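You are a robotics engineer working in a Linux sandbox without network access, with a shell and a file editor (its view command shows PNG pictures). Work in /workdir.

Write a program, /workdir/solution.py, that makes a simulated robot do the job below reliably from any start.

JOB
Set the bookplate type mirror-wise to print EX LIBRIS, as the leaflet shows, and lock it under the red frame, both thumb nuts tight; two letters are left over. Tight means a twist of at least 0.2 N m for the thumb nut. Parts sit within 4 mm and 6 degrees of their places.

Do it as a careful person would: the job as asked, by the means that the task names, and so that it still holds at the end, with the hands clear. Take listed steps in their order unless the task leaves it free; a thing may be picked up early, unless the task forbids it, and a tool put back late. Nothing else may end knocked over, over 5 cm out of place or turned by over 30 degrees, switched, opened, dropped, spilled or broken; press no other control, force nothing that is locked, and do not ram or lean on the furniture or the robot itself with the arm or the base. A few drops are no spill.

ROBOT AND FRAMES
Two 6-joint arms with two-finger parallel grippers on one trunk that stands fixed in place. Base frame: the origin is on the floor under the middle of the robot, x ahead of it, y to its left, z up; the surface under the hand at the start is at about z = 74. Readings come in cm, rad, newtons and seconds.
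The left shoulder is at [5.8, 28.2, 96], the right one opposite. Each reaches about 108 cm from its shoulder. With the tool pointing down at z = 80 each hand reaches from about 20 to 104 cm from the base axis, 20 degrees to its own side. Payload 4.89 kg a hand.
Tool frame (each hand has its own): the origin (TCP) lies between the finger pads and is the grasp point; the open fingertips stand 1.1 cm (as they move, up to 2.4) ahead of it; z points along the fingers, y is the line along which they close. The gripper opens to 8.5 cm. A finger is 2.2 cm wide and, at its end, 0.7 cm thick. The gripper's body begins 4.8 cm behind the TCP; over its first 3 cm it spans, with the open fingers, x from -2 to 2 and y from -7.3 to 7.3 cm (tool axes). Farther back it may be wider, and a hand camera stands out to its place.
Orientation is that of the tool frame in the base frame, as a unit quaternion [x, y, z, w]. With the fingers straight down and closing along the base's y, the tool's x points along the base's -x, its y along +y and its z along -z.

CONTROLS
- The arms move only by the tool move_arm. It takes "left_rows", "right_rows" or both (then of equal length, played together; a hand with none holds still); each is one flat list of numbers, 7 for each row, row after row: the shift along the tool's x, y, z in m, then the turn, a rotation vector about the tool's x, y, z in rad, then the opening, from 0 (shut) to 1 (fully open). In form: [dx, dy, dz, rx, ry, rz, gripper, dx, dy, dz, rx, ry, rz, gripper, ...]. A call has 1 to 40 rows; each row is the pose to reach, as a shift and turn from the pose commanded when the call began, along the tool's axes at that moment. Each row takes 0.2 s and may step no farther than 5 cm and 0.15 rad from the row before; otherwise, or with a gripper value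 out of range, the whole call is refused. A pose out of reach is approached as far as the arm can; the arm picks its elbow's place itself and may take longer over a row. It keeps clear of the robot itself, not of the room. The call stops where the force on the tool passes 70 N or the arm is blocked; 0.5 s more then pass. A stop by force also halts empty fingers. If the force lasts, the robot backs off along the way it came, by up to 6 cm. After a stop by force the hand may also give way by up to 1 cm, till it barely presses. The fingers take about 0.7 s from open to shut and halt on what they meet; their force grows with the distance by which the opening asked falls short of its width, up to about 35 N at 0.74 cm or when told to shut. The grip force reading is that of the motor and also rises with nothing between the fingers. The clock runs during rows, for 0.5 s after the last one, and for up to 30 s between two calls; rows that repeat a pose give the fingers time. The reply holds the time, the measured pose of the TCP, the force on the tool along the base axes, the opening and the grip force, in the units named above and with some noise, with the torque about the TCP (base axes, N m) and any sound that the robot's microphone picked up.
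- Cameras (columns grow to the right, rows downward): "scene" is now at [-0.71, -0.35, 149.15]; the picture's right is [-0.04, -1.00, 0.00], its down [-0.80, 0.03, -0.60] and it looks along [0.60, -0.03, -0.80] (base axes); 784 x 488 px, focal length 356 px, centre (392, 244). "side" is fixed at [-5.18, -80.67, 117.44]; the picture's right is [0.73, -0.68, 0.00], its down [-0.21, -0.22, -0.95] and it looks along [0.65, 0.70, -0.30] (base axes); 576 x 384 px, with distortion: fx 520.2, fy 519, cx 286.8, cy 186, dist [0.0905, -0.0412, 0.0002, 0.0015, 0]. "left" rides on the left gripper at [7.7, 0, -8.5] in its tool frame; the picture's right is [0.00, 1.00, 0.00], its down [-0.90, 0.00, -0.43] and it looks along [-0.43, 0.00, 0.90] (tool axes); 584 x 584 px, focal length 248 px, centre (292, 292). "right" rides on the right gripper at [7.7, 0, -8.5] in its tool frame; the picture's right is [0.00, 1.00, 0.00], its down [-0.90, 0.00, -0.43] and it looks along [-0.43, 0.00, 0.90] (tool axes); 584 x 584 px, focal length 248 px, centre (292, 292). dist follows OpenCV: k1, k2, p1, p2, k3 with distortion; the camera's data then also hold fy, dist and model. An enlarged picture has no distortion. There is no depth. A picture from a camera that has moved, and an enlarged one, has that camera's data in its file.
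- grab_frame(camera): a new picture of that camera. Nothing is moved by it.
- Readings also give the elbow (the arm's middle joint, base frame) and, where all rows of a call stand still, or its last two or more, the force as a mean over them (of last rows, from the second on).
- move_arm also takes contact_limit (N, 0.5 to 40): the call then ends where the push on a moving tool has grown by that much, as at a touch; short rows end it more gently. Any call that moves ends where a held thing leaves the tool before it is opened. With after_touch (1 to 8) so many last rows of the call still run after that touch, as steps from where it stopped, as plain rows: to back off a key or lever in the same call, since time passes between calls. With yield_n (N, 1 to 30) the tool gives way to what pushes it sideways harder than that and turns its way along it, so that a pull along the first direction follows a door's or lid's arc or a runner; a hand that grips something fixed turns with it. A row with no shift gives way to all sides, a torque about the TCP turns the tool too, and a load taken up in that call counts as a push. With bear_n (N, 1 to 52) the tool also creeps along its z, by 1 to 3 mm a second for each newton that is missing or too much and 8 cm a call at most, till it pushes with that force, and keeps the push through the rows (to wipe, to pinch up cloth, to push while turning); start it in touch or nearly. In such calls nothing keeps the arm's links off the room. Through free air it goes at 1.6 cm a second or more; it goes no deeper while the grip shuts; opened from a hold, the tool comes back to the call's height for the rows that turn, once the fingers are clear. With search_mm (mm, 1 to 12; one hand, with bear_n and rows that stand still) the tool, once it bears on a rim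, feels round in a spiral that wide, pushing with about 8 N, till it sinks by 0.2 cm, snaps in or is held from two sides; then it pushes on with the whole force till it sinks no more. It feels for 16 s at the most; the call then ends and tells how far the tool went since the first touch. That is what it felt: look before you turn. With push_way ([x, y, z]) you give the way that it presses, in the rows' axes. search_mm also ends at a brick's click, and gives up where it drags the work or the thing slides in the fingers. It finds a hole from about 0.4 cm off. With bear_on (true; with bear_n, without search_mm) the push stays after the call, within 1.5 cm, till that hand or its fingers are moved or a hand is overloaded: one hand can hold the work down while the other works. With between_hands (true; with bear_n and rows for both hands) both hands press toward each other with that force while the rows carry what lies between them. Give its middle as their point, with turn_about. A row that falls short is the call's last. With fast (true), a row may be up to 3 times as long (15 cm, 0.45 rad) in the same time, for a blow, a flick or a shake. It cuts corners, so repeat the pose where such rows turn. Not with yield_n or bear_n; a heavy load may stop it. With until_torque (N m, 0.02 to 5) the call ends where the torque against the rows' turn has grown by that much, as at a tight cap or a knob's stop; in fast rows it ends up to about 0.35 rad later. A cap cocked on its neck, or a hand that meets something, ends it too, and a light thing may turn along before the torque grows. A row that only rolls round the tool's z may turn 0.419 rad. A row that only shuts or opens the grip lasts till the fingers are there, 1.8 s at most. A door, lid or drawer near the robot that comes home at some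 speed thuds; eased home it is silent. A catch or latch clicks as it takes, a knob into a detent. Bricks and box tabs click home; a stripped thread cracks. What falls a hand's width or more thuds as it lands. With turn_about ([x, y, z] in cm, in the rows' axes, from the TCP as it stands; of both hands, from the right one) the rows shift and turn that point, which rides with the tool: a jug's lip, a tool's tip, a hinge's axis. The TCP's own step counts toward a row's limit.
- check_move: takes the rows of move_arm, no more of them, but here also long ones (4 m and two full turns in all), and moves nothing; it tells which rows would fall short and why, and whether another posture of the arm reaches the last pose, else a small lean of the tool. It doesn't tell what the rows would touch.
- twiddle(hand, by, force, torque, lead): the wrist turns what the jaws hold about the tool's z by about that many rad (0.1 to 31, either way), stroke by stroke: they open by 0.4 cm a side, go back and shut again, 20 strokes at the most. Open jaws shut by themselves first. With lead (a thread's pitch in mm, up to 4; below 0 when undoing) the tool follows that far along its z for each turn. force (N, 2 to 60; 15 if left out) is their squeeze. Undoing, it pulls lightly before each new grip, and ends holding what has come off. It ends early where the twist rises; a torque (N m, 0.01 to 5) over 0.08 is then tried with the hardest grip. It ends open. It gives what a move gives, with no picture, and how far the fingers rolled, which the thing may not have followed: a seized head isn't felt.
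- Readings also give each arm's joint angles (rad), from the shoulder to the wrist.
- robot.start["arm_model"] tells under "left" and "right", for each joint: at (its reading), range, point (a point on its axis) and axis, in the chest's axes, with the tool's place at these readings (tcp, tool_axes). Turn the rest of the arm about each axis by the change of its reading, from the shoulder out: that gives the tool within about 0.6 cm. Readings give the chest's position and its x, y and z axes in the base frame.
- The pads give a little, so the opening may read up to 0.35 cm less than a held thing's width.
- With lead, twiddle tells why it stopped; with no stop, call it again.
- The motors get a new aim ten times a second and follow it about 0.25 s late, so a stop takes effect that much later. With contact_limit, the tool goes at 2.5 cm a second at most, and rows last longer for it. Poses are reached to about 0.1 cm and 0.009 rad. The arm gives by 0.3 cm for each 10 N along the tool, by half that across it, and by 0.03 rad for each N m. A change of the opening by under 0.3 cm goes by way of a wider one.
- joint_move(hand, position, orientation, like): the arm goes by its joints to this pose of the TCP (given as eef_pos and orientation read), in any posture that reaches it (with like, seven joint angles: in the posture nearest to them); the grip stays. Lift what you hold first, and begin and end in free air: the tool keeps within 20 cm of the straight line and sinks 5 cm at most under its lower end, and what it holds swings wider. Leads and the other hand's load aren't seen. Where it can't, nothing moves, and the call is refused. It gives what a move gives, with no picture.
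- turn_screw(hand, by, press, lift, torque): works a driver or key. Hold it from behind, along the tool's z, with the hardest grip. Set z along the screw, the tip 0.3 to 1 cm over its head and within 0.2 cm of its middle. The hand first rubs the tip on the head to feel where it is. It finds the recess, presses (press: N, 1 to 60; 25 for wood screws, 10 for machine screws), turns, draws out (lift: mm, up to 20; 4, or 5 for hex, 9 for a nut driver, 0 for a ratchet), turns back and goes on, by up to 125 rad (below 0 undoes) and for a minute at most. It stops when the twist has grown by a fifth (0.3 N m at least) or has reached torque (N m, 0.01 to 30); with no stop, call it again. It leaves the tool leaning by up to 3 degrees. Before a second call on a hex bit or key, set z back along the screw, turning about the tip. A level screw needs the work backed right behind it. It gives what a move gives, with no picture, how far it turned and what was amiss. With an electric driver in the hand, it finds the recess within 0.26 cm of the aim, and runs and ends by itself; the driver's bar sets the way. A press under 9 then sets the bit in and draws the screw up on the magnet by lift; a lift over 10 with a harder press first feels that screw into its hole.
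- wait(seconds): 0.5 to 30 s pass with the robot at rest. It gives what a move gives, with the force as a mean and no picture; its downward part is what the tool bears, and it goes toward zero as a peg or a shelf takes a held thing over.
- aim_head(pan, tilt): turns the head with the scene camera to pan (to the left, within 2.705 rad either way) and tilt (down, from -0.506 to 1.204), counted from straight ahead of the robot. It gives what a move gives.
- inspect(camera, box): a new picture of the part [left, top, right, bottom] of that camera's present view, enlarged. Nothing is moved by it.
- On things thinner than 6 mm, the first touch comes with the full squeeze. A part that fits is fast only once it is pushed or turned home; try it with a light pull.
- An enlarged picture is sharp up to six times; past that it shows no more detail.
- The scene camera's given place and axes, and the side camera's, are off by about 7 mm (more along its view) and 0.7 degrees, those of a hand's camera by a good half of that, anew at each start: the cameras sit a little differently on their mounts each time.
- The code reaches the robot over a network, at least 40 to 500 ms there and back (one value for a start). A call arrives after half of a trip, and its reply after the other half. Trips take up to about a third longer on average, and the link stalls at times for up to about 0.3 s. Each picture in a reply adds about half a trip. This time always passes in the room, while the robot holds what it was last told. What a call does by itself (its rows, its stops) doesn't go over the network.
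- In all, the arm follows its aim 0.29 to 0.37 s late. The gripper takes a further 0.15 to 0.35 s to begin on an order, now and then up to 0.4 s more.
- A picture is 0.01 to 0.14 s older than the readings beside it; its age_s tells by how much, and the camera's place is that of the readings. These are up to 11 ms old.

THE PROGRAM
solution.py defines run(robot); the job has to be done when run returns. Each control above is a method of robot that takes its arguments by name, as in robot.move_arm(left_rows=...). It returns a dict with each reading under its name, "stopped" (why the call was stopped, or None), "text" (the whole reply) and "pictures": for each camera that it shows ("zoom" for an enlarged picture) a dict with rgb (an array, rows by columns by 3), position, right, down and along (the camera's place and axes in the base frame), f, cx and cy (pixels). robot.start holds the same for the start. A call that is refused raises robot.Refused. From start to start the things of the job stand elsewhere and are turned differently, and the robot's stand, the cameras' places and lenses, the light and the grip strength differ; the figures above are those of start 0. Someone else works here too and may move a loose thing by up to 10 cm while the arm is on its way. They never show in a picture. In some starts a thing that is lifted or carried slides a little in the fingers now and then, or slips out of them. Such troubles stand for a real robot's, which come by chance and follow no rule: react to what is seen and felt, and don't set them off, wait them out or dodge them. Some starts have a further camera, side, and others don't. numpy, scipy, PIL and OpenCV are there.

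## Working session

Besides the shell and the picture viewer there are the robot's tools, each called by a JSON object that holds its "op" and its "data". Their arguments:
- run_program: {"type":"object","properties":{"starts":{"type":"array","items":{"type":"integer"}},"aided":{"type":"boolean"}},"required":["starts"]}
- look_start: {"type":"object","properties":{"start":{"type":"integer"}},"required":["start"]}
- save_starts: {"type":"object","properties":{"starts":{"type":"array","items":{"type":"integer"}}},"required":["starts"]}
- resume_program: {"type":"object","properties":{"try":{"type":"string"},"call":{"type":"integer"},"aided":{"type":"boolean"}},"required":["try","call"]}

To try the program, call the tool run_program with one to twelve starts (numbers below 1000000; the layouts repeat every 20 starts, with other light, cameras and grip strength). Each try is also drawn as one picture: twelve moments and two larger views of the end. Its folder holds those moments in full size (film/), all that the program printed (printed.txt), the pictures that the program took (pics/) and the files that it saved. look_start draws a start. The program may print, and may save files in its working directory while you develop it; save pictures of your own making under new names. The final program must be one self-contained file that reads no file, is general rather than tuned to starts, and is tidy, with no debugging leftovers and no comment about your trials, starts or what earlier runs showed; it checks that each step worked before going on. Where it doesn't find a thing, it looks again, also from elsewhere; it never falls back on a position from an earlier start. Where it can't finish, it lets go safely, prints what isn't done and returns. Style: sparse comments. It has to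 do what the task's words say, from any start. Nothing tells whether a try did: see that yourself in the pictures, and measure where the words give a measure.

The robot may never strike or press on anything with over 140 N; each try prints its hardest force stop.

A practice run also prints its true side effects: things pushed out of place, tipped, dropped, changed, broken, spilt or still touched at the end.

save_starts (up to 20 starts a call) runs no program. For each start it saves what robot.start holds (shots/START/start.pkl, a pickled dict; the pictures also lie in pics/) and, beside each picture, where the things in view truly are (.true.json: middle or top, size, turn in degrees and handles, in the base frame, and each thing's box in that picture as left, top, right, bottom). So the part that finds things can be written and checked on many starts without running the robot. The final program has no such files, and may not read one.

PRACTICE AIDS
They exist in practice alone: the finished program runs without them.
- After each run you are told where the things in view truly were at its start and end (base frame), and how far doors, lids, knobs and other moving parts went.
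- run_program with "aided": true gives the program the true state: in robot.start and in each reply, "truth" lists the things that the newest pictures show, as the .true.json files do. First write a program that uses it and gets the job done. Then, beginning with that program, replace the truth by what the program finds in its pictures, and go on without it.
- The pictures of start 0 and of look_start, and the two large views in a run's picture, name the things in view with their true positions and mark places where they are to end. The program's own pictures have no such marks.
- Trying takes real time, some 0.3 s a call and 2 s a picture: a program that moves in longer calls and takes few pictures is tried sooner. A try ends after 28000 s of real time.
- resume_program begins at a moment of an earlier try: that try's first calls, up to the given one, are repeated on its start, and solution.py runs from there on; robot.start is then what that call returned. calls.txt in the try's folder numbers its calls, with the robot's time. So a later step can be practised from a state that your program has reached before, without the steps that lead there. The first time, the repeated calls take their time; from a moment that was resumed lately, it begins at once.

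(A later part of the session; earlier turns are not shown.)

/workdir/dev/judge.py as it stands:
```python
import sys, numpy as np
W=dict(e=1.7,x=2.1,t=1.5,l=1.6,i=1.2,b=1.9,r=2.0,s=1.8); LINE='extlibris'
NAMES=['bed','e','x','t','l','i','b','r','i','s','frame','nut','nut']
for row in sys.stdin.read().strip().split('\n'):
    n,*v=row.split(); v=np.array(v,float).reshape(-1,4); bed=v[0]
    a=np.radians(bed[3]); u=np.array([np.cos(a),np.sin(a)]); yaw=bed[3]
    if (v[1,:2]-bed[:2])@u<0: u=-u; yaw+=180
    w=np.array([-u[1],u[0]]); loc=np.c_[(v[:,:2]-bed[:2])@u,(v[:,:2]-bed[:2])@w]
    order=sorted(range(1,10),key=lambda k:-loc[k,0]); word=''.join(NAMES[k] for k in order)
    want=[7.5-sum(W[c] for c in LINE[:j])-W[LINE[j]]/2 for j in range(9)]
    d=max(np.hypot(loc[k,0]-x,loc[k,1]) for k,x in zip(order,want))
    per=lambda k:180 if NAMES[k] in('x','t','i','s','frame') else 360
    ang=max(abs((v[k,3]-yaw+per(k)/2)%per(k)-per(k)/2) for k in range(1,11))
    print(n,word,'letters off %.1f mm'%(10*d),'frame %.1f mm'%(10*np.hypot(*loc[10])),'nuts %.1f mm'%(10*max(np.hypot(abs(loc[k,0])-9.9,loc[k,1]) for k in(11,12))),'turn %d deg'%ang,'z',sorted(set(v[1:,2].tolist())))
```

{"op": "run_program", "data": {"starts": [136,137,138,139,140,141,142,143,147,163,167,184]}}

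```text
start 136: the program ran to its end; ended at 1221 s after 423 calls; force stops 0; side effects: none; picture: runs/026_start136/film.png
truly, at the start (base frame, cm): type bed middle [49.2, -5.4, 76.6], turned 136.0 degrees; letter e block middle [77.9, 16.7, 75.4], turned -176.0 degrees; letter x block middle [68.1, -15.3, 75.4], turned -56.0 degrees; star block middle [65.7, 43.5, 75.4], turned 95.0 degrees; letter l block middle [63.6, 47.6, 75.4], turned -72.0 degrees; letter i block middle [73.9, 2.3, 75.4], turned -65.0 degrees; letter b block middle [78.0, 38.9, 75.4], turned 170.0 degrees; letter r block middle [43.0, 30.6, 75.4], turned 49.0 degrees; letter i block middle [57.0, 11.5, 75.4], turned -179.0 degrees; letter s block middle [79.1, 31.0, 75.4], turned -136.0 degrees; locking frame middle [71.3, -32.4, 76.3], turned -88.0 degrees; thumb nut middle [48.7, -31.4, 74.7], turned 116.0 degrees; thumb nut middle [51.7, -44.9, 74.7], turned 168.0 degrees; letter p block middle [70.0, 26.6, 76.2], turned -90.0 degrees; letter f block middle [63.0, 24.3, 76.2], turned -90.0 degrees; type board middle [66.5, 22.0, 74.5], turned -90.0 degrees
truly, at the end (base frame, cm): type bed middle [49.1, -5.5, 76.6], turned 136.0 degrees; letter e block middle [53.9, -10.1, 76.8], turned -44.0 degrees; letter x block middle [52.5, -8.8, 76.8], turned -44.0 degrees; star block middle [51.2, -7.5, 76.8], turned -44.0 degrees; letter l block middle [50.1, -6.5, 76.8], turned -44.0 degrees; letter i block middle [49.1, -5.5, 76.8], turned -44.0 degrees; letter b block middle [48.0, -4.4, 76.8], turned -44.0 degrees; letter r block middle [46.6, -3.1, 76.8], turned -44.0 degrees; letter i block middle [45.4, -2.0, 76.8], turned 136.0 degrees; letter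 s block middle [44.4, -0.9, 76.8], turned 136.0 degrees; locking frame middle [49.0, -5.4, 77.6], turned -44.0 degrees; thumb nut middle [56.2, -12.3, 78.7], turned 102.0 degrees; thumb nut middle [41.9, 1.4, 78.7], turned -160.0 degrees
The forme is set and locked.

start 137: the program ran to its end; ended at 1195 s after 459 calls; force stops 0; side effects: none; picture: runs/026_start137/film.png
truly, at the start (base frame, cm): type bed middle [51.2, -0.7, 76.6], turned -9.0 degrees; letter e block middle [38.6, 13.4, 75.4], turned -129.0 degrees; letter x block middle [68.8, 29.4, 75.8], turned -91.0 degrees; star block middle [44.5, 35.2, 75.4], turned 145.0 degrees; letter l block middle [49.9, 41.5, 75.4], turned 110.0 degrees; letter i block middle [79.5, 21.0, 75.4], turned 107.0 degrees; letter b block middle [56.3, 15.9, 76.5], turned 128.0 degrees; letter r block middle [69.0, 35.3, 75.4], turned 42.0 degrees; letter i block middle [67.8, 6.5, 75.4], turned 127.0 degrees; letter s block middle [49.4, -14.0, 75.4], turned 3.0 degrees; locking frame middle [60.9, -32.3, 76.3], turned -54.0 degrees; thumb nut middle [68.1, -6.5, 74.7], turned -43.0 degrees; thumb nut middle [67.1, -11.7, 74.7], turned 92.0 degrees; letter p block middle [64.2, 27.3, 76.2], turned -90.0 degrees; letter f block middle [57.3, 25.0, 76.2], turned -90.0 degrees; type board middle [60.8, 22.7, 74.5], turned -90.0 degrees
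truly, at the end (base frame, cm): type bed middle [51.2, -0.8, 76.6], turned -9.0 degrees; letter e block middle [57.8, -1.8, 76.8], turned -9.0 degrees; letter x block middle [55.9, -1.5, 76.8], turned 171.0 degrees; star block middle [54.1, -1.2, 76.8], turned 171.0 degrees; letter l block middle [52.6, -1.0, 76.8], turned -9.0 degrees; letter i block middle [46.2, 0.0, 76.8], turned 171.0 degrees; letter b block middle [49.7, -0.6, 76.8], turned -9.0 degrees; letter r block middle [47.8, -0.3, 76.8], turned -9.0 degrees; letter i block middle [51.2, -0.8, 76.8], turned 171.0 degrees; letter s block middle [44.7, 0.2, 76.8], turned -9.0 degrees; locking frame middle [51.1, -0.8, 77.6], turned -9.0 degrees; thumb nut middle [60.9, -2.2, 78.7], turned -72.0 degrees; thumb nut middle [41.4, 0.7, 78.7], turned 63.0 degrees
Looking again: a part slipped out of the fingers
The forme is set and locked.

start 138: the program ran to its end; ended at 1348 s after 532 calls; force stops 0; side effects: none; picture: runs/026_start138/film.png
truly, at the start (base frame, cm): type bed middle [54.5, 3.5, 76.6], turned 21.0 degrees; letter e block middle [48.2, 31.3, 75.4], turned 22.0 degrees; letter x block middle [73.9, 53.3, 75.4], turned -62.0 degrees; star block middle [69.5, 54.7, 75.4], turned 15.0 degrees; letter l block middle [55.1, 34.6, 75.4], turned 46.0 degrees; letter i block middle [58.4, 15.7, 74.6], turned -150.0 degrees; letter b block middle [45.5, 15.2, 75.4], turned 5.0 degrees; letter r block middle [56.5, 45.4, 75.4], turned -176.0 degrees; letter i block middle [79.6, 32.5, 75.4], turned -128.0 degrees; letter s block middle [75.9, 19.3, 75.3], turned 99.0 degrees; locking frame middle [68.0, -23.7, 76.3], turned -88.0 degrees; thumb nut middle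 [59.0, -32.1, 75.5], turned 152.0 degrees; thumb nut middle [77.9, -27.2, 74.7], turned 174.0 degrees; frame rest middle [65.0, -23.8, 75.0], turned -88.0 degrees; letter f block middle [63.0, 34.3, 76.2], turned -90.0 degrees; type board middle [66.5, 32.0, 74.5], turned -90.0 degrees
truly, at the end (base frame, cm): type bed middle [54.4, 3.5, 76.6], turned 21.0 degrees; letter e block middle [48.1, 1.1, 76.8], turned -159.0 degrees; letter x block middle [49.9, 1.8, 76.8], turned 21.0 degrees; star block middle [51.6, 2.4, 76.8], turned 21.0 degrees; letter l block middle [53.1, 3.0, 76.8], turned -159.0 degrees; letter i block middle [59.1, 5.3, 76.8], turned 21.0 degrees; letter b block middle [55.8, 4.1, 76.8], turned -159.0 degrees; letter r block middle [57.6, 4.7, 76.8], turned -159.0 degrees; letter i block middle [54.4, 3.5, 76.8], turned -159.0 degrees; letter s block middle [60.5, 5.8, 76.8], turned 21.0 degrees; locking frame middle [54.4, 3.5, 77.6], turned -159.0 degrees; thumb nut middle [45.2, 0.0, 78.7], turned 152.0 degrees; thumb nut middle [63.7, 7.1, 78.7], turned 156.0 degrees
Looking again: a part is not where it was
Looking again: a part slipped out of the fingers
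The forme is set and locked.

start 139: the program ran to its end; ended at 1137 s after 396 calls; force stops 0; side effects: none; picture: runs/026_start139/film.png
truly, at the start (base frame, cm): type bed middle [65.9, 2.8, 76.6], turned 33.0 degrees; letter e block middle [67.4, 42.0, 75.4], turned 45.0 degrees; letter x block middle [56.8, 33.1, 75.4], turned 52.0 degrees; star block middle [85.0, 19.9, 75.4], turned 102.0 degrees; letter l block middle [89.3, 38.0, 75.4], turned 156.0 degrees; letter i block middle [90.1, 32.9, 75.4], turned 43.0 degrees; letter b block middle [61.7, 21.3, 75.4], turned -14.0 degrees; letter r block middle [56.6, 23.2, 75.4], turned 94.0 degrees; letter i block middle [64.5, 15.8, 75.4], turned -100.0 degrees; letter s block middle [82.3, 7.9, 75.4], turned 108.0 degrees; locking frame middle [78.6, -30.0, 76.3], turned -83.0 degrees; thumb nut middle [52.8, -21.3, 74.7], turned -26.0 degrees; thumb nut middle [79.1, -11.8, 74.7], turned -115.0 degrees; frame rest middle [75.6, -30.3, 75.0], turned -83.0 degrees; letter f block middle [73.0, 34.3, 76.2], turned -90.0 degrees; letter p block middle [80.0, 36.6, 76.2], turned -90.0 degrees
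truly, at the end (base frame, cm): type bed middle [65.9, 2.8, 76.6], turned 33.0 degrees; letter e block middle [60.3, -0.9, 76.8], turned -147.0 degrees; letter x block middle [61.9, 0.1, 76.8], turned 33.0 degrees; star block middle [63.4, 1.1, 76.8], turned -147.0 degrees; letter l block middle [64.7, 2.0, 76.8], turned -147.0 degrees; letter i block middle [70.1, 5.6, 76.8], turned 33.0 degrees; letter b block middle [67.1, 3.6, 76.8], turned -147.0 degrees; letter r block middle [68.8, 4.7, 76.8], turned -147.0 degrees; letter i block middle [65.8, 2.8, 76.8], turned -147.0 degrees; letter s block middle [71.4, 6.4, 76.8], turned -147.0 degrees; locking frame middle [65.9, 2.8, 77.6], turned 33.0 degrees; thumb nut middle [74.1, 8.2, 78.7], turned -29.0 degrees; thumb nut middle [57.6, -2.6, 78.7], turned -129.0 degrees
The forme is set and locked.

start 140: the program ran to its end; ended at 1200 s after 436 calls; force stops 0; side effects: none; picture: runs/026_start140/film.png
truly, at the start (base frame, cm): type bed middle [51.5, -9.8, 76.6], turned -178.0 degrees; letter e block middle [72.5, 18.7, 75.4], turned 99.0 degrees; letter x block middle [46.9, 27.7, 75.4], turned -7.0 degrees; star block middle [52.0, 15.4, 75.4], turned 14.0 degrees; letter l block middle [52.1, 4.4, 75.4], turned 6.0 degrees; letter i block middle [68.1, -9.3, 75.4], turned -115.0 degrees; letter b block middle [72.0, 22.9, 75.4], turned 59.0 degrees; letter r block middle [67.0, 0.2, 75.4], turned 5.0 degrees; letter i block middle [52.4, 23.7, 74.6], turned 146.0 degrees; letter s block middle [61.5, 6.9, 76.2], turned -131.0 degrees; locking frame middle [65.3, -41.4, 76.3], turned -87.0 degrees; thumb nut middle [51.6, -33.7, 74.7], turned -151.0 degrees; thumb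 nut middle [58.8, -31.2, 75.5], turned 45.0 degrees; bookplate leaflet middle [83.8, -13.4, 87.3], turned -89.0 degrees; letter p block middle [65.0, 21.6, 76.2], turned -90.0 degrees; frame rest middle [62.3, -41.6, 75.0], turned -87.0 degrees
truly, at the end (base frame, cm): type bed middle [51.5, -9.9, 76.6], turned -178.0 degrees; letter e block middle [58.2, -9.6, 76.8], turned 2.0 degrees; letter x block middle [56.3, -9.7, 76.8], turned 2.0 degrees; star block middle [54.5, -9.8, 76.8], turned 2.0 degrees; letter l block middle [52.9, -9.8, 76.8], turned 2.0 degrees; letter i block middle [51.5, -9.9, 76.8], turned 2.0 degrees; letter b block middle [50.0, -9.9, 76.8], turned 2.0 degrees; letter r block middle [48.0, -10.0, 76.8], turned 2.0 degrees; letter i block middle [46.4, -10.0, 76.8], turned -178.0 degrees; letter s block middle [44.9, -10.1, 76.8], turned -178.0 degrees; locking frame middle [51.5, -9.9, 77.6], turned 2.0 degrees; thumb nut middle [41.6, -10.2, 78.7], turned -139.0 degrees; thumb nut middle [61.4, -9.5, 78.7], turned 70.0 degrees
Looking again: a part slipped out of the fingers
The forme is set and locked.

start 141: the program ran to its end; ended at 1228 s after 477 calls; force stops 0; side effects: none; picture: runs/026_start141/film.png
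truly, at the start (base frame, cm): type bed middle [72.4, -2.3, 76.6], turned -63.0 degrees; letter e block middle [80.9, 31.3, 75.4], turned -61.0 degrees; letter x block middle [61.1, -8.9, 75.4], turned 93.0 degrees; star block middle [79.9, 18.3, 75.4], turned -164.0 degrees; letter l block middle [63.8, 10.9, 74.8], turned -8.0 degrees; letter i block middle [86.4, 41.7, 75.4], turned -179.0 degrees; letter b block middle [52.2, 46.9, 75.4], turned 36.0 degrees; letter r block middle [77.7, 43.4, 75.0], turned 89.0 degrees; letter i block middle [50.4, 33.6, 75.4], turned -172.0 degrees; letter s block middle [84.1, 22.7, 75.4], turned 179.0 degrees; locking frame middle [76.2, -33.9, 76.3], turned -89.0 degrees; thumb nut middle [61.2, -26.0, 74.7], turned 126.0 degrees; thumb nut middle [51.2, -26.0, 74.7], turned -96.0 degrees; letter f block middle [68.0, 29.3, 76.2], turned -90.0 degrees; letter p block middle [75.0, 31.6, 76.2], turned -90.0 degrees; type board middle [71.5, 27.0, 74.5], turned -90.0 degrees
truly, at the end (base frame, cm): type bed middle [72.4, -2.3, 76.6], turned -63.0 degrees; letter e block middle [75.4, -8.3, 76.8], turned -63.0 degrees; letter x block middle [74.6, -6.6, 76.8], turned 117.0 degrees; star block middle [73.7, -5.0, 76.8], turned 117.0 degrees; letter l block middle [73.1, -3.6, 76.8], turned -63.0 degrees; letter i block middle [70.1, 2.2, 76.8], turned 117.0 degrees; letter b block middle [71.7, -1.0, 76.8], turned -63.0 degrees; letter r block middle [70.8, 0.7, 76.8], turned -63.0 degrees; letter i block middle [72.4, -2.4, 76.8], turned 117.0 degrees; letter s block middle [69.4, 3.5, 76.8], turned 117.0 degrees; locking frame middle [72.4, -2.3, 77.6], turned -63.0 degrees; thumb nut middle [76.9, -11.1, 78.7],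 turned 137.0 degrees; thumb nut middle [67.9, 6.5, 78.7], turned -117.0 degrees
Looking again: a part is not where it was
Looking again: a part slipped out of the fingers
The forme is set and locked.

start 142: the program ran to its end; ended at 1013 s after 393 calls; force stops 0; side effects: none; picture: runs/026_start142/film.png
truly, at the start (base frame, cm): type bed middle [53.4, -14.4, 76.6], turned -115.0 degrees; letter e block middle [66.7, -3.0, 75.4], turned -118.0 degrees; letter x block middle [69.9, -9.0, 75.4], turned -60.0 degrees; star block middle [73.6, 37.7, 75.4], turned 110.0 degrees; letter l block middle [70.8, -13.6, 75.4], turned -4.0 degrees; letter i block middle [52.0, 14.4, 75.4], turned -64.0 degrees; letter b block middle [55.0, 33.4, 75.4], turned -93.0 degrees; letter r block middle [54.6, 20.1, 75.4], turned -24.0 degrees; letter i block middle [52.7, 0.9, 75.4], turned -6.0 degrees; letter s block middle [57.1, 6.6, 75.4], turned 119.0 degrees; locking frame middle [69.5, -41.0, 76.3], turned -90.0 degrees; thumb nut middle [46.0, -44.2, 74.7], turned 89.0 degrees; thumb nut middle [84.5, -35.2, 74.7], turned 109.0 degrees; frame rest middle [66.5, -41.0, 75.0], turned -90.0 degrees; letter f block middle [64.2, 18.0, 76.2], turned -88.0 degrees; bookplate leaflet middle [88.6, -4.4, 87.3], turned -95.0 degrees
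truly, at the end (base frame, cm): type bed middle [53.3, -14.4, 76.6], turned -115.0 degrees; letter e block middle [50.5, -20.4, 76.8], turned -115.0 degrees; letter x block middle [51.3, -18.7, 76.8], turned -115.0 degrees; star block middle [52.0, -17.1, 76.8], turned 65.0 degrees; letter l block middle [52.7, -15.7, 76.8], turned -115.0 degrees; letter i block middle [55.5, -9.8, 76.8], turned -115.0 degrees; letter b block middle [53.9, -13.0, 76.8], turned -115.0 degrees; letter r block middle [54.8, -11.3, 76.8], turned -115.0 degrees; letter i block middle [53.3, -14.4, 76.8], turned -115.0 degrees; letter s block middle [56.1, -8.5, 76.8], turned 65.0 degrees; locking frame middle [53.3, -14.3, 77.6], turned 65.0 degrees; thumb nut middle [49.1, -23.3, 78.7], turned 86.0 degrees; thumb nut middle [57.6, -5.4, 78.7], turned 118.0 degrees
The forme is set and locked.

start 143: the program ran to its end; ended at 1152 s after 474 calls; force stops 0; side effects: none; picture: runs/026_start143/film.png
truly, at the start (base frame, cm): type bed middle [53.9, -5.1, 76.6], turned -90.0 degrees; letter e block middle [53.0, 16.9, 75.4], turned -18.0 degrees; letter x block middle [80.1, 31.8, 75.4], turned -19.0 degrees; star block middle [48.2, 11.8, 75.4], turned 5.0 degrees; letter l block middle [53.1, 39.3, 74.8], turned -180.0 degrees; letter i block middle [63.1, 8.5, 75.4], turned 54.0 degrees; letter b block middle [70.3, 8.1, 75.4], turned 64.0 degrees; letter r block middle [60.2, 10.7, 75.0], turned 36.0 degrees; letter i block middle [73.0, 30.4, 75.4], turned -128.0 degrees; letter s block middle [54.0, 10.2, 75.4], turned 103.0 degrees; locking frame middle [66.6, -31.9, 76.3], turned -87.0 degrees; thumb nut middle [51.2, -43.8, 74.7], turned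 95.0 degrees; thumb nut middle [62.8, -5.1, 74.7], turned 2.0 degrees; letter f block middle [58.0, 29.3, 76.2], turned -90.0 degrees; letter p block middle [65.0, 31.6, 76.2], turned -90.0 degrees; type board middle [61.5, 27.0, 74.5], turned -90.0 degrees
truly, at the end (base frame, cm): type bed middle [53.8, -5.1, 76.6], turned -90.0 degrees; letter e block middle [53.9, -11.8, 76.8], turned -90.0 degrees; letter x block middle [53.9, -9.9, 76.8], turned -90.0 degrees; star block middle [53.8, -8.1, 76.8], turned -90.0 degrees; letter l block middle [53.8, -6.6, 76.8], turned -90.0 degrees; letter i block middle [53.8, -5.2, 76.8], turned -90.0 degrees; letter b block middle [53.8, -3.6, 76.8], turned -90.0 degrees; letter r block middle [53.8, -1.7, 76.8], turned -90.0 degrees; letter i block middle [53.8, -0.1, 76.8], turned 90.0 degrees; letter s block middle [53.8, 1.4, 76.8], turned 90.0 degrees; locking frame middle [53.9, -5.2, 77.6], turned 90.0 degrees; thumb nut middle [53.8, 4.8, 78.7], turned 118.0 degrees; thumb nut middle [53.9, -15.0, 78.7], turned -50.0 degrees
Looking again: a part is not where it was
The forme is set and locked.

start 147: the program ran to its end; ended at 1168 s after 404 calls; force stops 0; side effects: none; picture: runs/026_start147/film.png
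truly, at the start (base frame, cm): type bed middle [73.4, -10.0, 76.6], turned -164.0 degrees; letter e block middle [73.7, 9.2, 75.4], turned -87.0 degrees; letter x block middle [68.6, 37.3, 75.4], turned -17.0 degrees; star block middle [60.3, 19.6, 75.4], turned 38.0 degrees; letter l block middle [66.8, 42.9, 75.4], turned 102.0 degrees; letter i block middle [76.8, 36.5, 76.2], turned -92.0 degrees; letter b block middle [59.9, 31.3, 75.4], turned 157.0 degrees; letter r block middle [89.7, 30.2, 75.4], turned -2.0 degrees; letter i block middle [87.6, 34.9, 75.4], turned -96.0 degrees; letter s block middle [78.4, 1.7, 75.4], turned 84.0 degrees; locking frame middle [77.4, -31.5, 76.3], turned -87.0 degrees; thumb nut middle [64.3, 4.5, 74.7], turned 162.0 degrees; thumb nut middle [69.1, -40.8, 75.5], turned 141.0 degrees; frame rest middle [74.4, -31.7, 75.0], turned -87.0 degrees; letter f block middle [73.0, 29.3, 76.2], turned -90.0 degrees; type board middle [76.5, 27.0, 74.5], turned -90.0 degrees
truly, at the end (base frame, cm): type bed middle [73.4, -9.9, 76.6], turned -164.0 degrees; letter e block middle [66.9, -11.7, 76.8], turned -164.0 degrees; letter x block middle [68.7, -11.2, 76.8], turned 16.0 degrees; star block middle [70.5, -10.7, 76.8], turned 16.0 degrees; letter l block middle [72.0, -10.3, 76.8], turned -164.0 degrees; letter i block middle [78.2, -8.5, 76.8], turned -164.0 degrees; letter b block middle [74.8, -9.5, 76.8], turned -164.0 degrees; letter r block middle [76.7, -9.0, 76.8], turned -164.0 degrees; letter i block middle [73.3, -9.9, 76.8], turned -164.0 degrees; letter s block middle [79.7, -8.1, 76.8], turned -164.0 degrees; locking frame middle [73.3, -9.9, 77.6], turned 16.0 degrees; thumb nut middle [63.8, -12.6, 78.7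], turned 126.0 degrees; thumb nut middle [82.9, -7.2, 78.7], turned 144.0 degrees
Looking again: a part is not where it was
The forme is set and locked.

start 163: the program ran to its end; ended at 1252 s after 495 calls; force stops 0; side effects: none; picture: runs/026_start163/film.png
truly, at the start (base frame, cm): type bed middle [53.9, -5.1, 76.6], turned -90.0 degrees; letter e block middle [53.0, 16.9, 75.4], turned -18.0 degrees; letter x block middle [80.1, 31.8, 75.4], turned -19.0 degrees; star block middle [48.2, 11.8, 75.4], turned 5.0 degrees; letter l block middle [53.1, 39.3, 74.8], turned -180.0 degrees; letter i block middle [63.1, 8.5, 75.4], turned 54.0 degrees; letter b block middle [70.3, 8.1, 75.4], turned 64.0 degrees; letter r block middle [60.2, 10.7, 75.0], turned 36.0 degrees; letter i block middle [73.0, 30.4, 75.4], turned -128.0 degrees; letter s block middle [54.0, 10.2, 75.4], turned 103.0 degrees; locking frame middle [66.6, -31.9, 76.3], turned -87.0 degrees; thumb nut middle [51.2, -43.8, 74.7], turned 95.0 degrees; thumb nut middle [62.8, -5.1, 74.7], turned 2.0 degrees; letter f block middle [58.0, 29.3, 76.2], turned -90.0 degrees; type board middle [61.5, 27.0, 74.5], turned -90.0 degrees; letter p block middle [65.0, 31.6, 76.2], turned -90.0 degrees
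truly, at the end (base frame, cm): type bed middle [53.8, -5.1, 76.6], turned -90.0 degrees; letter e block middle [53.8, -11.8, 76.8], turned -90.0 degrees; letter x block middle [53.8, -9.9, 76.8], turned -90.0 degrees; star block middle [53.8, -8.1, 76.8], turned -90.0 degrees; letter l block middle [53.8, -6.6, 76.8], turned -90.0 degrees; letter i block middle [53.7, -5.2, 76.8], turned -90.0 degrees; letter b block middle [53.8, -3.6, 76.8], turned -90.0 degrees; letter r block middle [53.8, -1.7, 76.8], turned -90.0 degrees; letter i block middle [53.7, -0.1, 76.8], turned 90.0 degrees; letter s block middle [53.7, 1.4, 76.8], turned 90.0 degrees; locking frame middle [53.8, -5.1, 77.6], turned 90.0 degrees; thumb nut middle [53.7, 4.8, 78.7], turned 112.0 degrees; thumb nut middle [53.8, -15.0, 78.7], turned -12.0 degrees
Looking again: a part slipped out of the fingers
Looking again: a part is not where it was
The forme is set and locked.

start 167: the program ran to its end; ended at 1210 s after 508 calls; force stops 0; side effects: none; picture: runs/026_start167/film.png
truly, at the start (base frame, cm): type bed middle [73.4, -10.0, 76.6], turned -164.0 degrees; letter e block middle [73.7, 9.2, 75.4], turned -87.0 degrees; letter x block middle [68.6, 37.3, 75.4], turned -17.0 degrees; star block middle [60.3, 19.6, 75.4], turned 38.0 degrees; letter l block middle [66.8, 42.9, 75.4], turned 102.0 degrees; letter i block middle [76.8, 36.5, 76.2], turned -92.0 degrees; letter b block middle [59.9, 31.3, 75.4], turned 157.0 degrees; letter r block middle [89.7, 30.2, 75.4], turned -2.0 degrees; letter i block middle [87.6, 34.9, 75.4], turned -96.0 degrees; letter s block middle [78.4, 1.7, 75.4], turned 84.0 degrees; locking frame middle [77.4, -31.5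, 76.3], turned -87.0 degrees; thumb nut middle [64.3, 4.5, 74.7], turned 162.0 degrees; thumb nut middle [69.1, -40.8, 75.5], turned 141.0 degrees; letter f block middle [73.0, 29.3, 76.2], turned -90.0 degrees; frame rest middle [74.4, -31.7, 75.0], turned -87.0 degrees; type board middle [76.5, 27.0, 74.5], turned -90.0 degrees
truly, at the end (base frame, cm): type bed middle [73.4, -9.9, 76.6], turned -164.0 degrees; letter e block middle [66.9, -11.7, 76.8], turned -164.0 degrees; letter x block middle [68.8, -11.2, 76.8], turned 16.0 degrees; star block middle [70.5, -10.7, 76.8], turned 16.0 degrees; letter l block middle [72.0, -10.3, 76.8], turned -164.0 degrees; letter i block middle [78.2, -8.5, 76.8], turned -164.0 degrees; letter b block middle [74.8, -9.5, 76.8], turned -164.0 degrees; letter r block middle [76.7, -8.9, 76.8], turned -164.0 degrees; letter i block middle [73.3, -9.9, 76.8], turned -164.0 degrees; letter s block middle [79.7, -8.1, 76.8], turned -164.0 degrees; locking frame middle [73.4, -9.8, 77.6], turned 16.0 degrees; thumb nut middle [63.9, -12.6, 78.7], turned -36.0 degrees; thumb nut middle [82.9, -7.2, 78.7], turned 128.0 degrees
Looking again: a part slipped out of the fingers
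The forme is set and locked.

start 184: the program ran to its end; ended at 1233 s after 432 calls; force stops 0; side effects: none; picture: runs/026_start184/film.png
truly, at the start (base frame, cm): type bed middle [62.4, -9.0, 76.6], turned -102.0 degrees; letter e block middle [70.7, 19.8, 75.4], turned -42.0 degrees; letter x block middle [75.3, 20.2, 75.4], turned -5.0 degrees; star block middle [36.4, 35.2, 75.4], turned -119.0 degrees; letter l block middle [54.1, 41.8, 75.4], turned 72.0 degrees; letter i block middle [73.6, 29.5, 75.4], turned 87.0 degrees; letter b block middle [47.0, 26.9, 75.4], turned 3.0 degrees; letter r block middle [51.8, 20.6, 75.4], turned 62.0 degrees; letter i block middle [53.0, 5.7, 75.4], turned 147.0 degrees; letter s block middle [41.2, 7.6, 75.4], turned -43.0 degrees; locking frame middle [64.5, -36.0, 76.3], turned -90.0 degrees; thumb nut middle [49.0, -14.6, 74.7], turned -6.0 degrees; thumb nut middle [52.7, -49.1, 75.3], turned -53.0 degrees; letter f block middle [58.0, 24.3, 76.2], turned -90.0 degrees; letter p block middle [65.0, 26.6, 76.2], turned -90.0 degrees; type board middle [61.5, 22.0, 74.5], turned -90.0 degrees
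truly, at the end (base frame, cm): type bed middle [62.3, -8.9, 76.6], turned -102.0 degrees; letter e block middle [60.9, -15.5, 76.8], turned -102.0 degrees; letter x block middle [61.3, -13.7, 76.8], turned -102.0 degrees; star block middle [61.6, -11.9, 76.8], turned 78.0 degrees; letter l block middle [62.0, -10.4, 76.8], turned -102.0 degrees; letter i block middle [63.3, -4.0, 76.8], turned 78.0 degrees; letter b block middle [62.6, -7.5, 76.8], turned -102.0 degrees; letter r block middle [63.0, -5.6, 76.8], turned -102.0 degrees; letter i block middle [62.2, -9.0, 76.8], turned 78.0 degrees; letter s block middle [63.6, -2.5, 76.8], turned -102.0 degrees; locking frame middle [62.2, -9.0, 77.6], turned 78.0 degrees; thumb nut middle [60.2, -18.6, 78.7], turned -31.0 degrees; thumb nut middle [64.4, 0.7, 78.7], turned -80.0 degrees
Looking again: a part is not where it was
The forme is set and locked.
```

```bash
cd /workdir; python dev/judge.py <<'E'
136 49.1 -5.5 76.6 136 53.9 -10.1 76.8 -44 52.5 -8.8 76.8 -44 51.2 -7.5 76.8 -44 50.1 -6.5 76.8 -44 49.1 -5.5 76.8 -44 48.0 -4.4 76.8 -44 46.6 -3.1 76.8 -44 45.4 -2.0 76.8 136 44.4 -0.9 76.8 136 49.0 -5.4 77.6 -44 56.2 -12.3 78.7 0 41.9 1.4 78.7 0
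137 51.2 -0.8 76.6 -9 57.8 -1.8 76.8 -9 55.9 -1.5 76.8 171 54.1 -1.2 76.8 171 52.6 -1.0 76.8 -9 46.2 0.0 76.8 171 49.7 -0.6 76.8 -9 47.8 -0.3 76.8 -9 51.2 -0.8 76.8 171 44.7 0.2 76.8 -9 51.1 -0.8 77.6 -9 60.9 -2.2 78.7 0 41.4 0.7 78.7 0
138 54.4 3.5 76.6 21 48.1 1.1 76.8 -159 49.9 1.8 76.8 21 51.6 2.4 76.8 21 53.1 3.0 76.8 -159 59.1 5.3 76.8 21 55.8 4.1 76.8 -159 57.6 4.7 76.8 -159 54.4 3.5 76.8 -159 60.5 5.8 76.8 21 54.4 3.5 77.6 -159 45.2 0.0 78.7 0 63.7 7.1 78.7 0
139 65.9 2.8 76.6 33 60.3 -0.9 76.8 -147 61.9 0.1 76.8 33 63.4 1.1 76.8 -147 64.7 2.0 76.8 -147 70.1 5.6 76.8 33 67.1 3.6 76.8 -147 68.8 4.7 76.8 -147 65.8 2.8 76.8 -147 71.4 6.4 76.8 -147 65.9 2.8 77.6 33 74.1 8.2 78.7 0 57.6 -2.6 78.7 0
140 51.5 -9.9 76.6 -178 58.2 -9.6 76.8 2 56.3 -9.7 76.8 2 54.5 -9.8 76.8 2 52.9 -9.8 76.8 2 51.5 -9.9 76.8 2 50.0 -9.9 76.8 2 48.0 -10.0 76.8 2 46.4 -10.0 76.8 -178 44.9 -10.1 76.8 -178 51.5 -9.9 77.6 2 41.6 -10.2 78.7 0 61.4 -9.5 78.7 0
141 72.4 -2.3 76.6 -63 75.4 -8.3 76.8 -63 74.6 -6.6 76.8 117 73.7 -5.0 76.8 117 73.1 -3.6 76.8 -63 70.1 2.2 76.8 117 71.7 -1.0 76.8 -63 70.8 0.7 76.8 -63 72.4 -2.4 76.8 117 69.4 3.5 76.8 117 72.4 -2.3 77.6 -63 76.9 -11.1 78.7 0 67.9 6.5 78.7 0
142 53.3 -14.4 76.6 -115 50.5 -20.4 76.8 -115 51.3 -18.7 76.8 -115 52.0 -17.1 76.8 65 52.7 -15.7 76.8 -115 55.5 -9.8 76.8 -115 53.9 -13.0 76.8 -115 54.8 -11.3 76.8 -115 53.3 -14.4 76.8 -115 56.1 -8.5 76.8 65 53.3 -14.3 77.6 65 49.1 -23.3 78.7 0 57.6 -5.4 78.7 0
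143 53.8 -5.1 76.6 -90 53.9 -11.8 76.8 -90 53.9 -9.9 76.8 -90 53.8 -8.1 76.8 -90 53.8 -6.6 76.8 -90 53.8 -5.2 76.8 -90 53.8 -3.6 76.8 -90 53.8 -1.7 76.8 -90 53.8 -0.1 76.8 90 53.8 1.4 76.8 90 53.9 -5.2 77.6 90 53.8 4.8 78.7 0 53.9 -15.0 78.7 0
147 73.4 -9.9 76.6 -164 66.9 -11.7 76.8 -164 68.7 -11.2 76.8 16 70.5 -10.7 76.8 16 72.0 -10.3 76.8 -164 78.2 -8.5 76.8 -164 74.8 -9.5 76.8 -164 76.7 -9.0 76.8 -164 73.3 -9.9 76.8 -164 79.7 -8.1 76.8 -164 73.3 -9.9 77.6 16 63.8 -12.6 78.7 0 82.9 -7.2 78.7 0
163 53.8 -5.1 76.6 -90 53.8 -11.8 76.8 -90 53.8 -9.9 76.8 -90 53.8 -8.1 76.8 -90 53.8 -6.6 76.8 -90 53.7 -5.2 76.8 -90 53.8 -3.6 76.8 -90 53.8 -1.7 76.8 -90 53.7 -0.1 76.8 90 53.7 1.4 76.8 90 53.8 -5.1 77.6 90 53.7 4.8 78.7 0 53.8 -15.0 78.7 0
167 73.4 -9.9 76.6 -164 66.9 -11.7 76.8 -164 68.8 -11.2 76.8 16 70.5 -10.7 76.8 16 72.0 -10.3 76.8 -164 78.2 -8.5 76.8 -164 74.8 -9.5 76.8 -164 76.7 -8.9 76.8 -164 73.3 -9.9 76.8 -164 79.7 -8.1 76.8 -164 73.4 -9.8 77.6 16 63.9 -12.6 78.7 0 82.9 -7.2 78.7 0
184 62.3 -8.9 76.6 -102 60.9 -15.5 76.8 -102 61.3 -13.7 76.8 -102 61.6 -11.9 76.8 78 62.0 -10.4 76.8 -102 63.3 -4.0 76.8 78 62.6 -7.5 76.8 -102 63.0 -5.6 76.8 -102 62.2 -9.0 76.8 78 63.6 -2.5 76.8 -102 62.2 -9.0 77.6 78 60.2 -18.6 78.7 0 64.4 0.7 78.7 0
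E
md5sum solution.py runs/026_start184/solution.py runs/025_start124/solution.py; echo slips $(grep -l slipped runs/02[56]_*/printed.txt | wc -l) moved $(grep -l "not where" runs/02[56]_*/printed.txt | wc -l); cat runs/02[56]_*/printed.txt | sort | uniq -c
python - <<'E'
import cv2, glob, numpy as np
d='/workdir/runs/026_start184/pics/'
z=sorted(glob.glob(d+'*_zoom.png')); r=sorted(glob.glob(d+'*_right.png'))
print(z[-6:],r[-2:])
ims=[cv2.resize(cv2.imread(p),(500,500)) for p in (z[-5],r[-1])]
cv2.imwrite('/workdir/my/end184.png',np.hstack(ims))
E
```

```text
136 extlibris letters off 0.5 mm frame 1.4 mm nuts 0.8 mm turn 0 deg z [76.8, 77.6, 78.7]
137 extlibris letters off 0.7 mm frame 1.0 mm nuts 1.7 mm turn 0 deg z [76.8, 77.6, 78.7]
138 extlibris letters off 0.9 mm frame 0.0 mm nuts 0.8 mm turn 0 deg z [76.8, 77.6, 78.7]
139 extlibris letters off 1.1 mm frame 0.0 mm nuts 1.0 mm turn 0 deg z [76.8, 77.6, 78.7]
140 extlibris letters off 0.9 mm frame 0.0 mm nuts 0.5 mm turn 0 deg z [76.8, 77.6, 78.7]
141 extlibris letters off 1.2 mm frame 0.0 mm nuts 0.2 mm turn 0 deg z [76.8, 77.6, 78.7]
142 extlibris letters off 0.8 mm frame 1.0 mm nuts 1.2 mm turn 0 deg z [76.8, 77.6, 78.7]
143 extlibris letters off 1.1 mm frame 1.4 mm nuts 1.0 mm turn 0 deg z [76.8, 77.6, 78.7]
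147 extlibris letters off 1.3 mm frame 1.0 mm nuts 0.9 mm turn 0 deg z [76.8, 77.6, 78.7]
163 extlibris letters off 1.4 mm frame 0.0 mm nuts 1.0 mm turn 0 deg z [76.8, 77.6, 78.7]
167 extlibris letters off 1.1 mm frame 1.0 mm nuts 0.3 mm turn 0 deg z [76.8, 77.6, 78.7]
184 extlibris letters off 1.5 mm frame 1.4 mm nuts 0.9 mm turn 0 deg z [76.8, 77.6, 78.7]
f5251086789bc83eb24519a9adbf7f5f  solution.py
f5251086789bc83eb24519a9adbf7f5f  runs/026_start184/solution.py
f5251086789bc83eb24519a9adbf7f5f  runs/025_start124/solution.py
slips 8 moved 7
      7 Looking again: a part is not where it was
      8 Looking again: a part slipped out of the fingers
     24 The forme is set and locked.
['/workdir/runs/026_start184/pics/417_zoom.png', '/workdir/runs/026_start184/pics/420_zoom.png', '/workdir/runs/026_start184/pics/430_zoom.png', '/workdir/runs/026_start184/pics/436_zoom.png', '/workdir/runs/026_start184/pics/441_zoom.png', '/workdir/runs/026_start184/pics/449_zoom.png'] ['/workdir/runs/026_start184/pics/450_right.png', '/workdir/runs/026_start184/pics/479_right.png']
```

View /workdir/runs/026_start184/film.png

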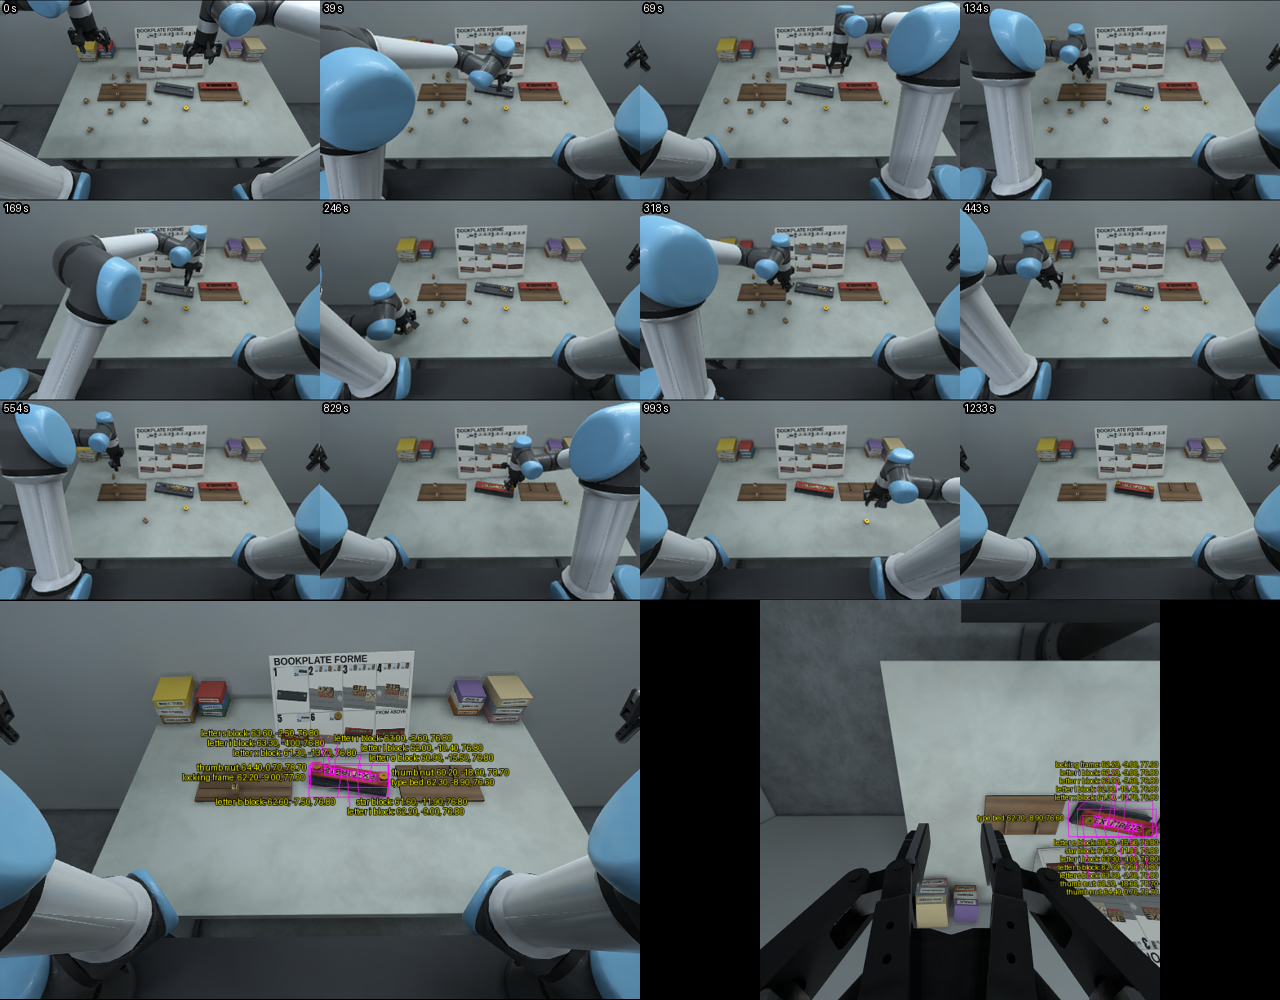

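View /workdir/my/end184.png

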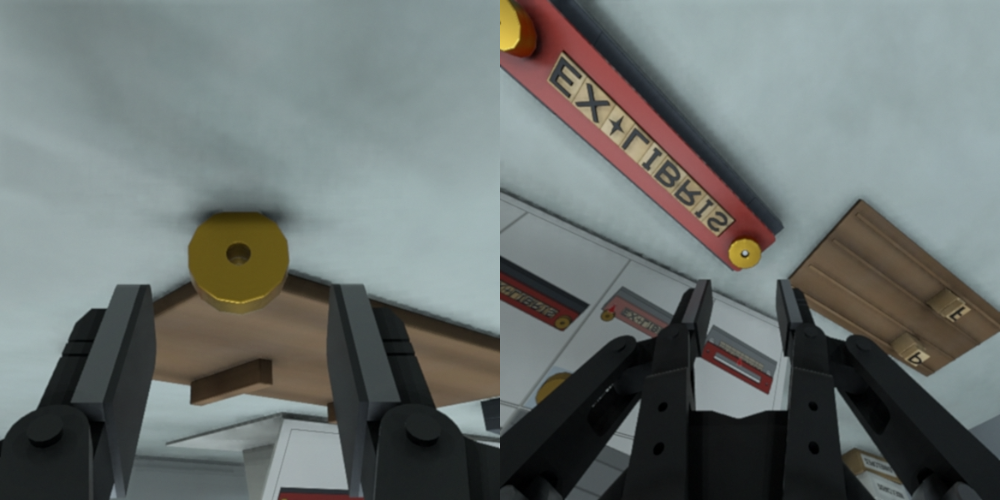

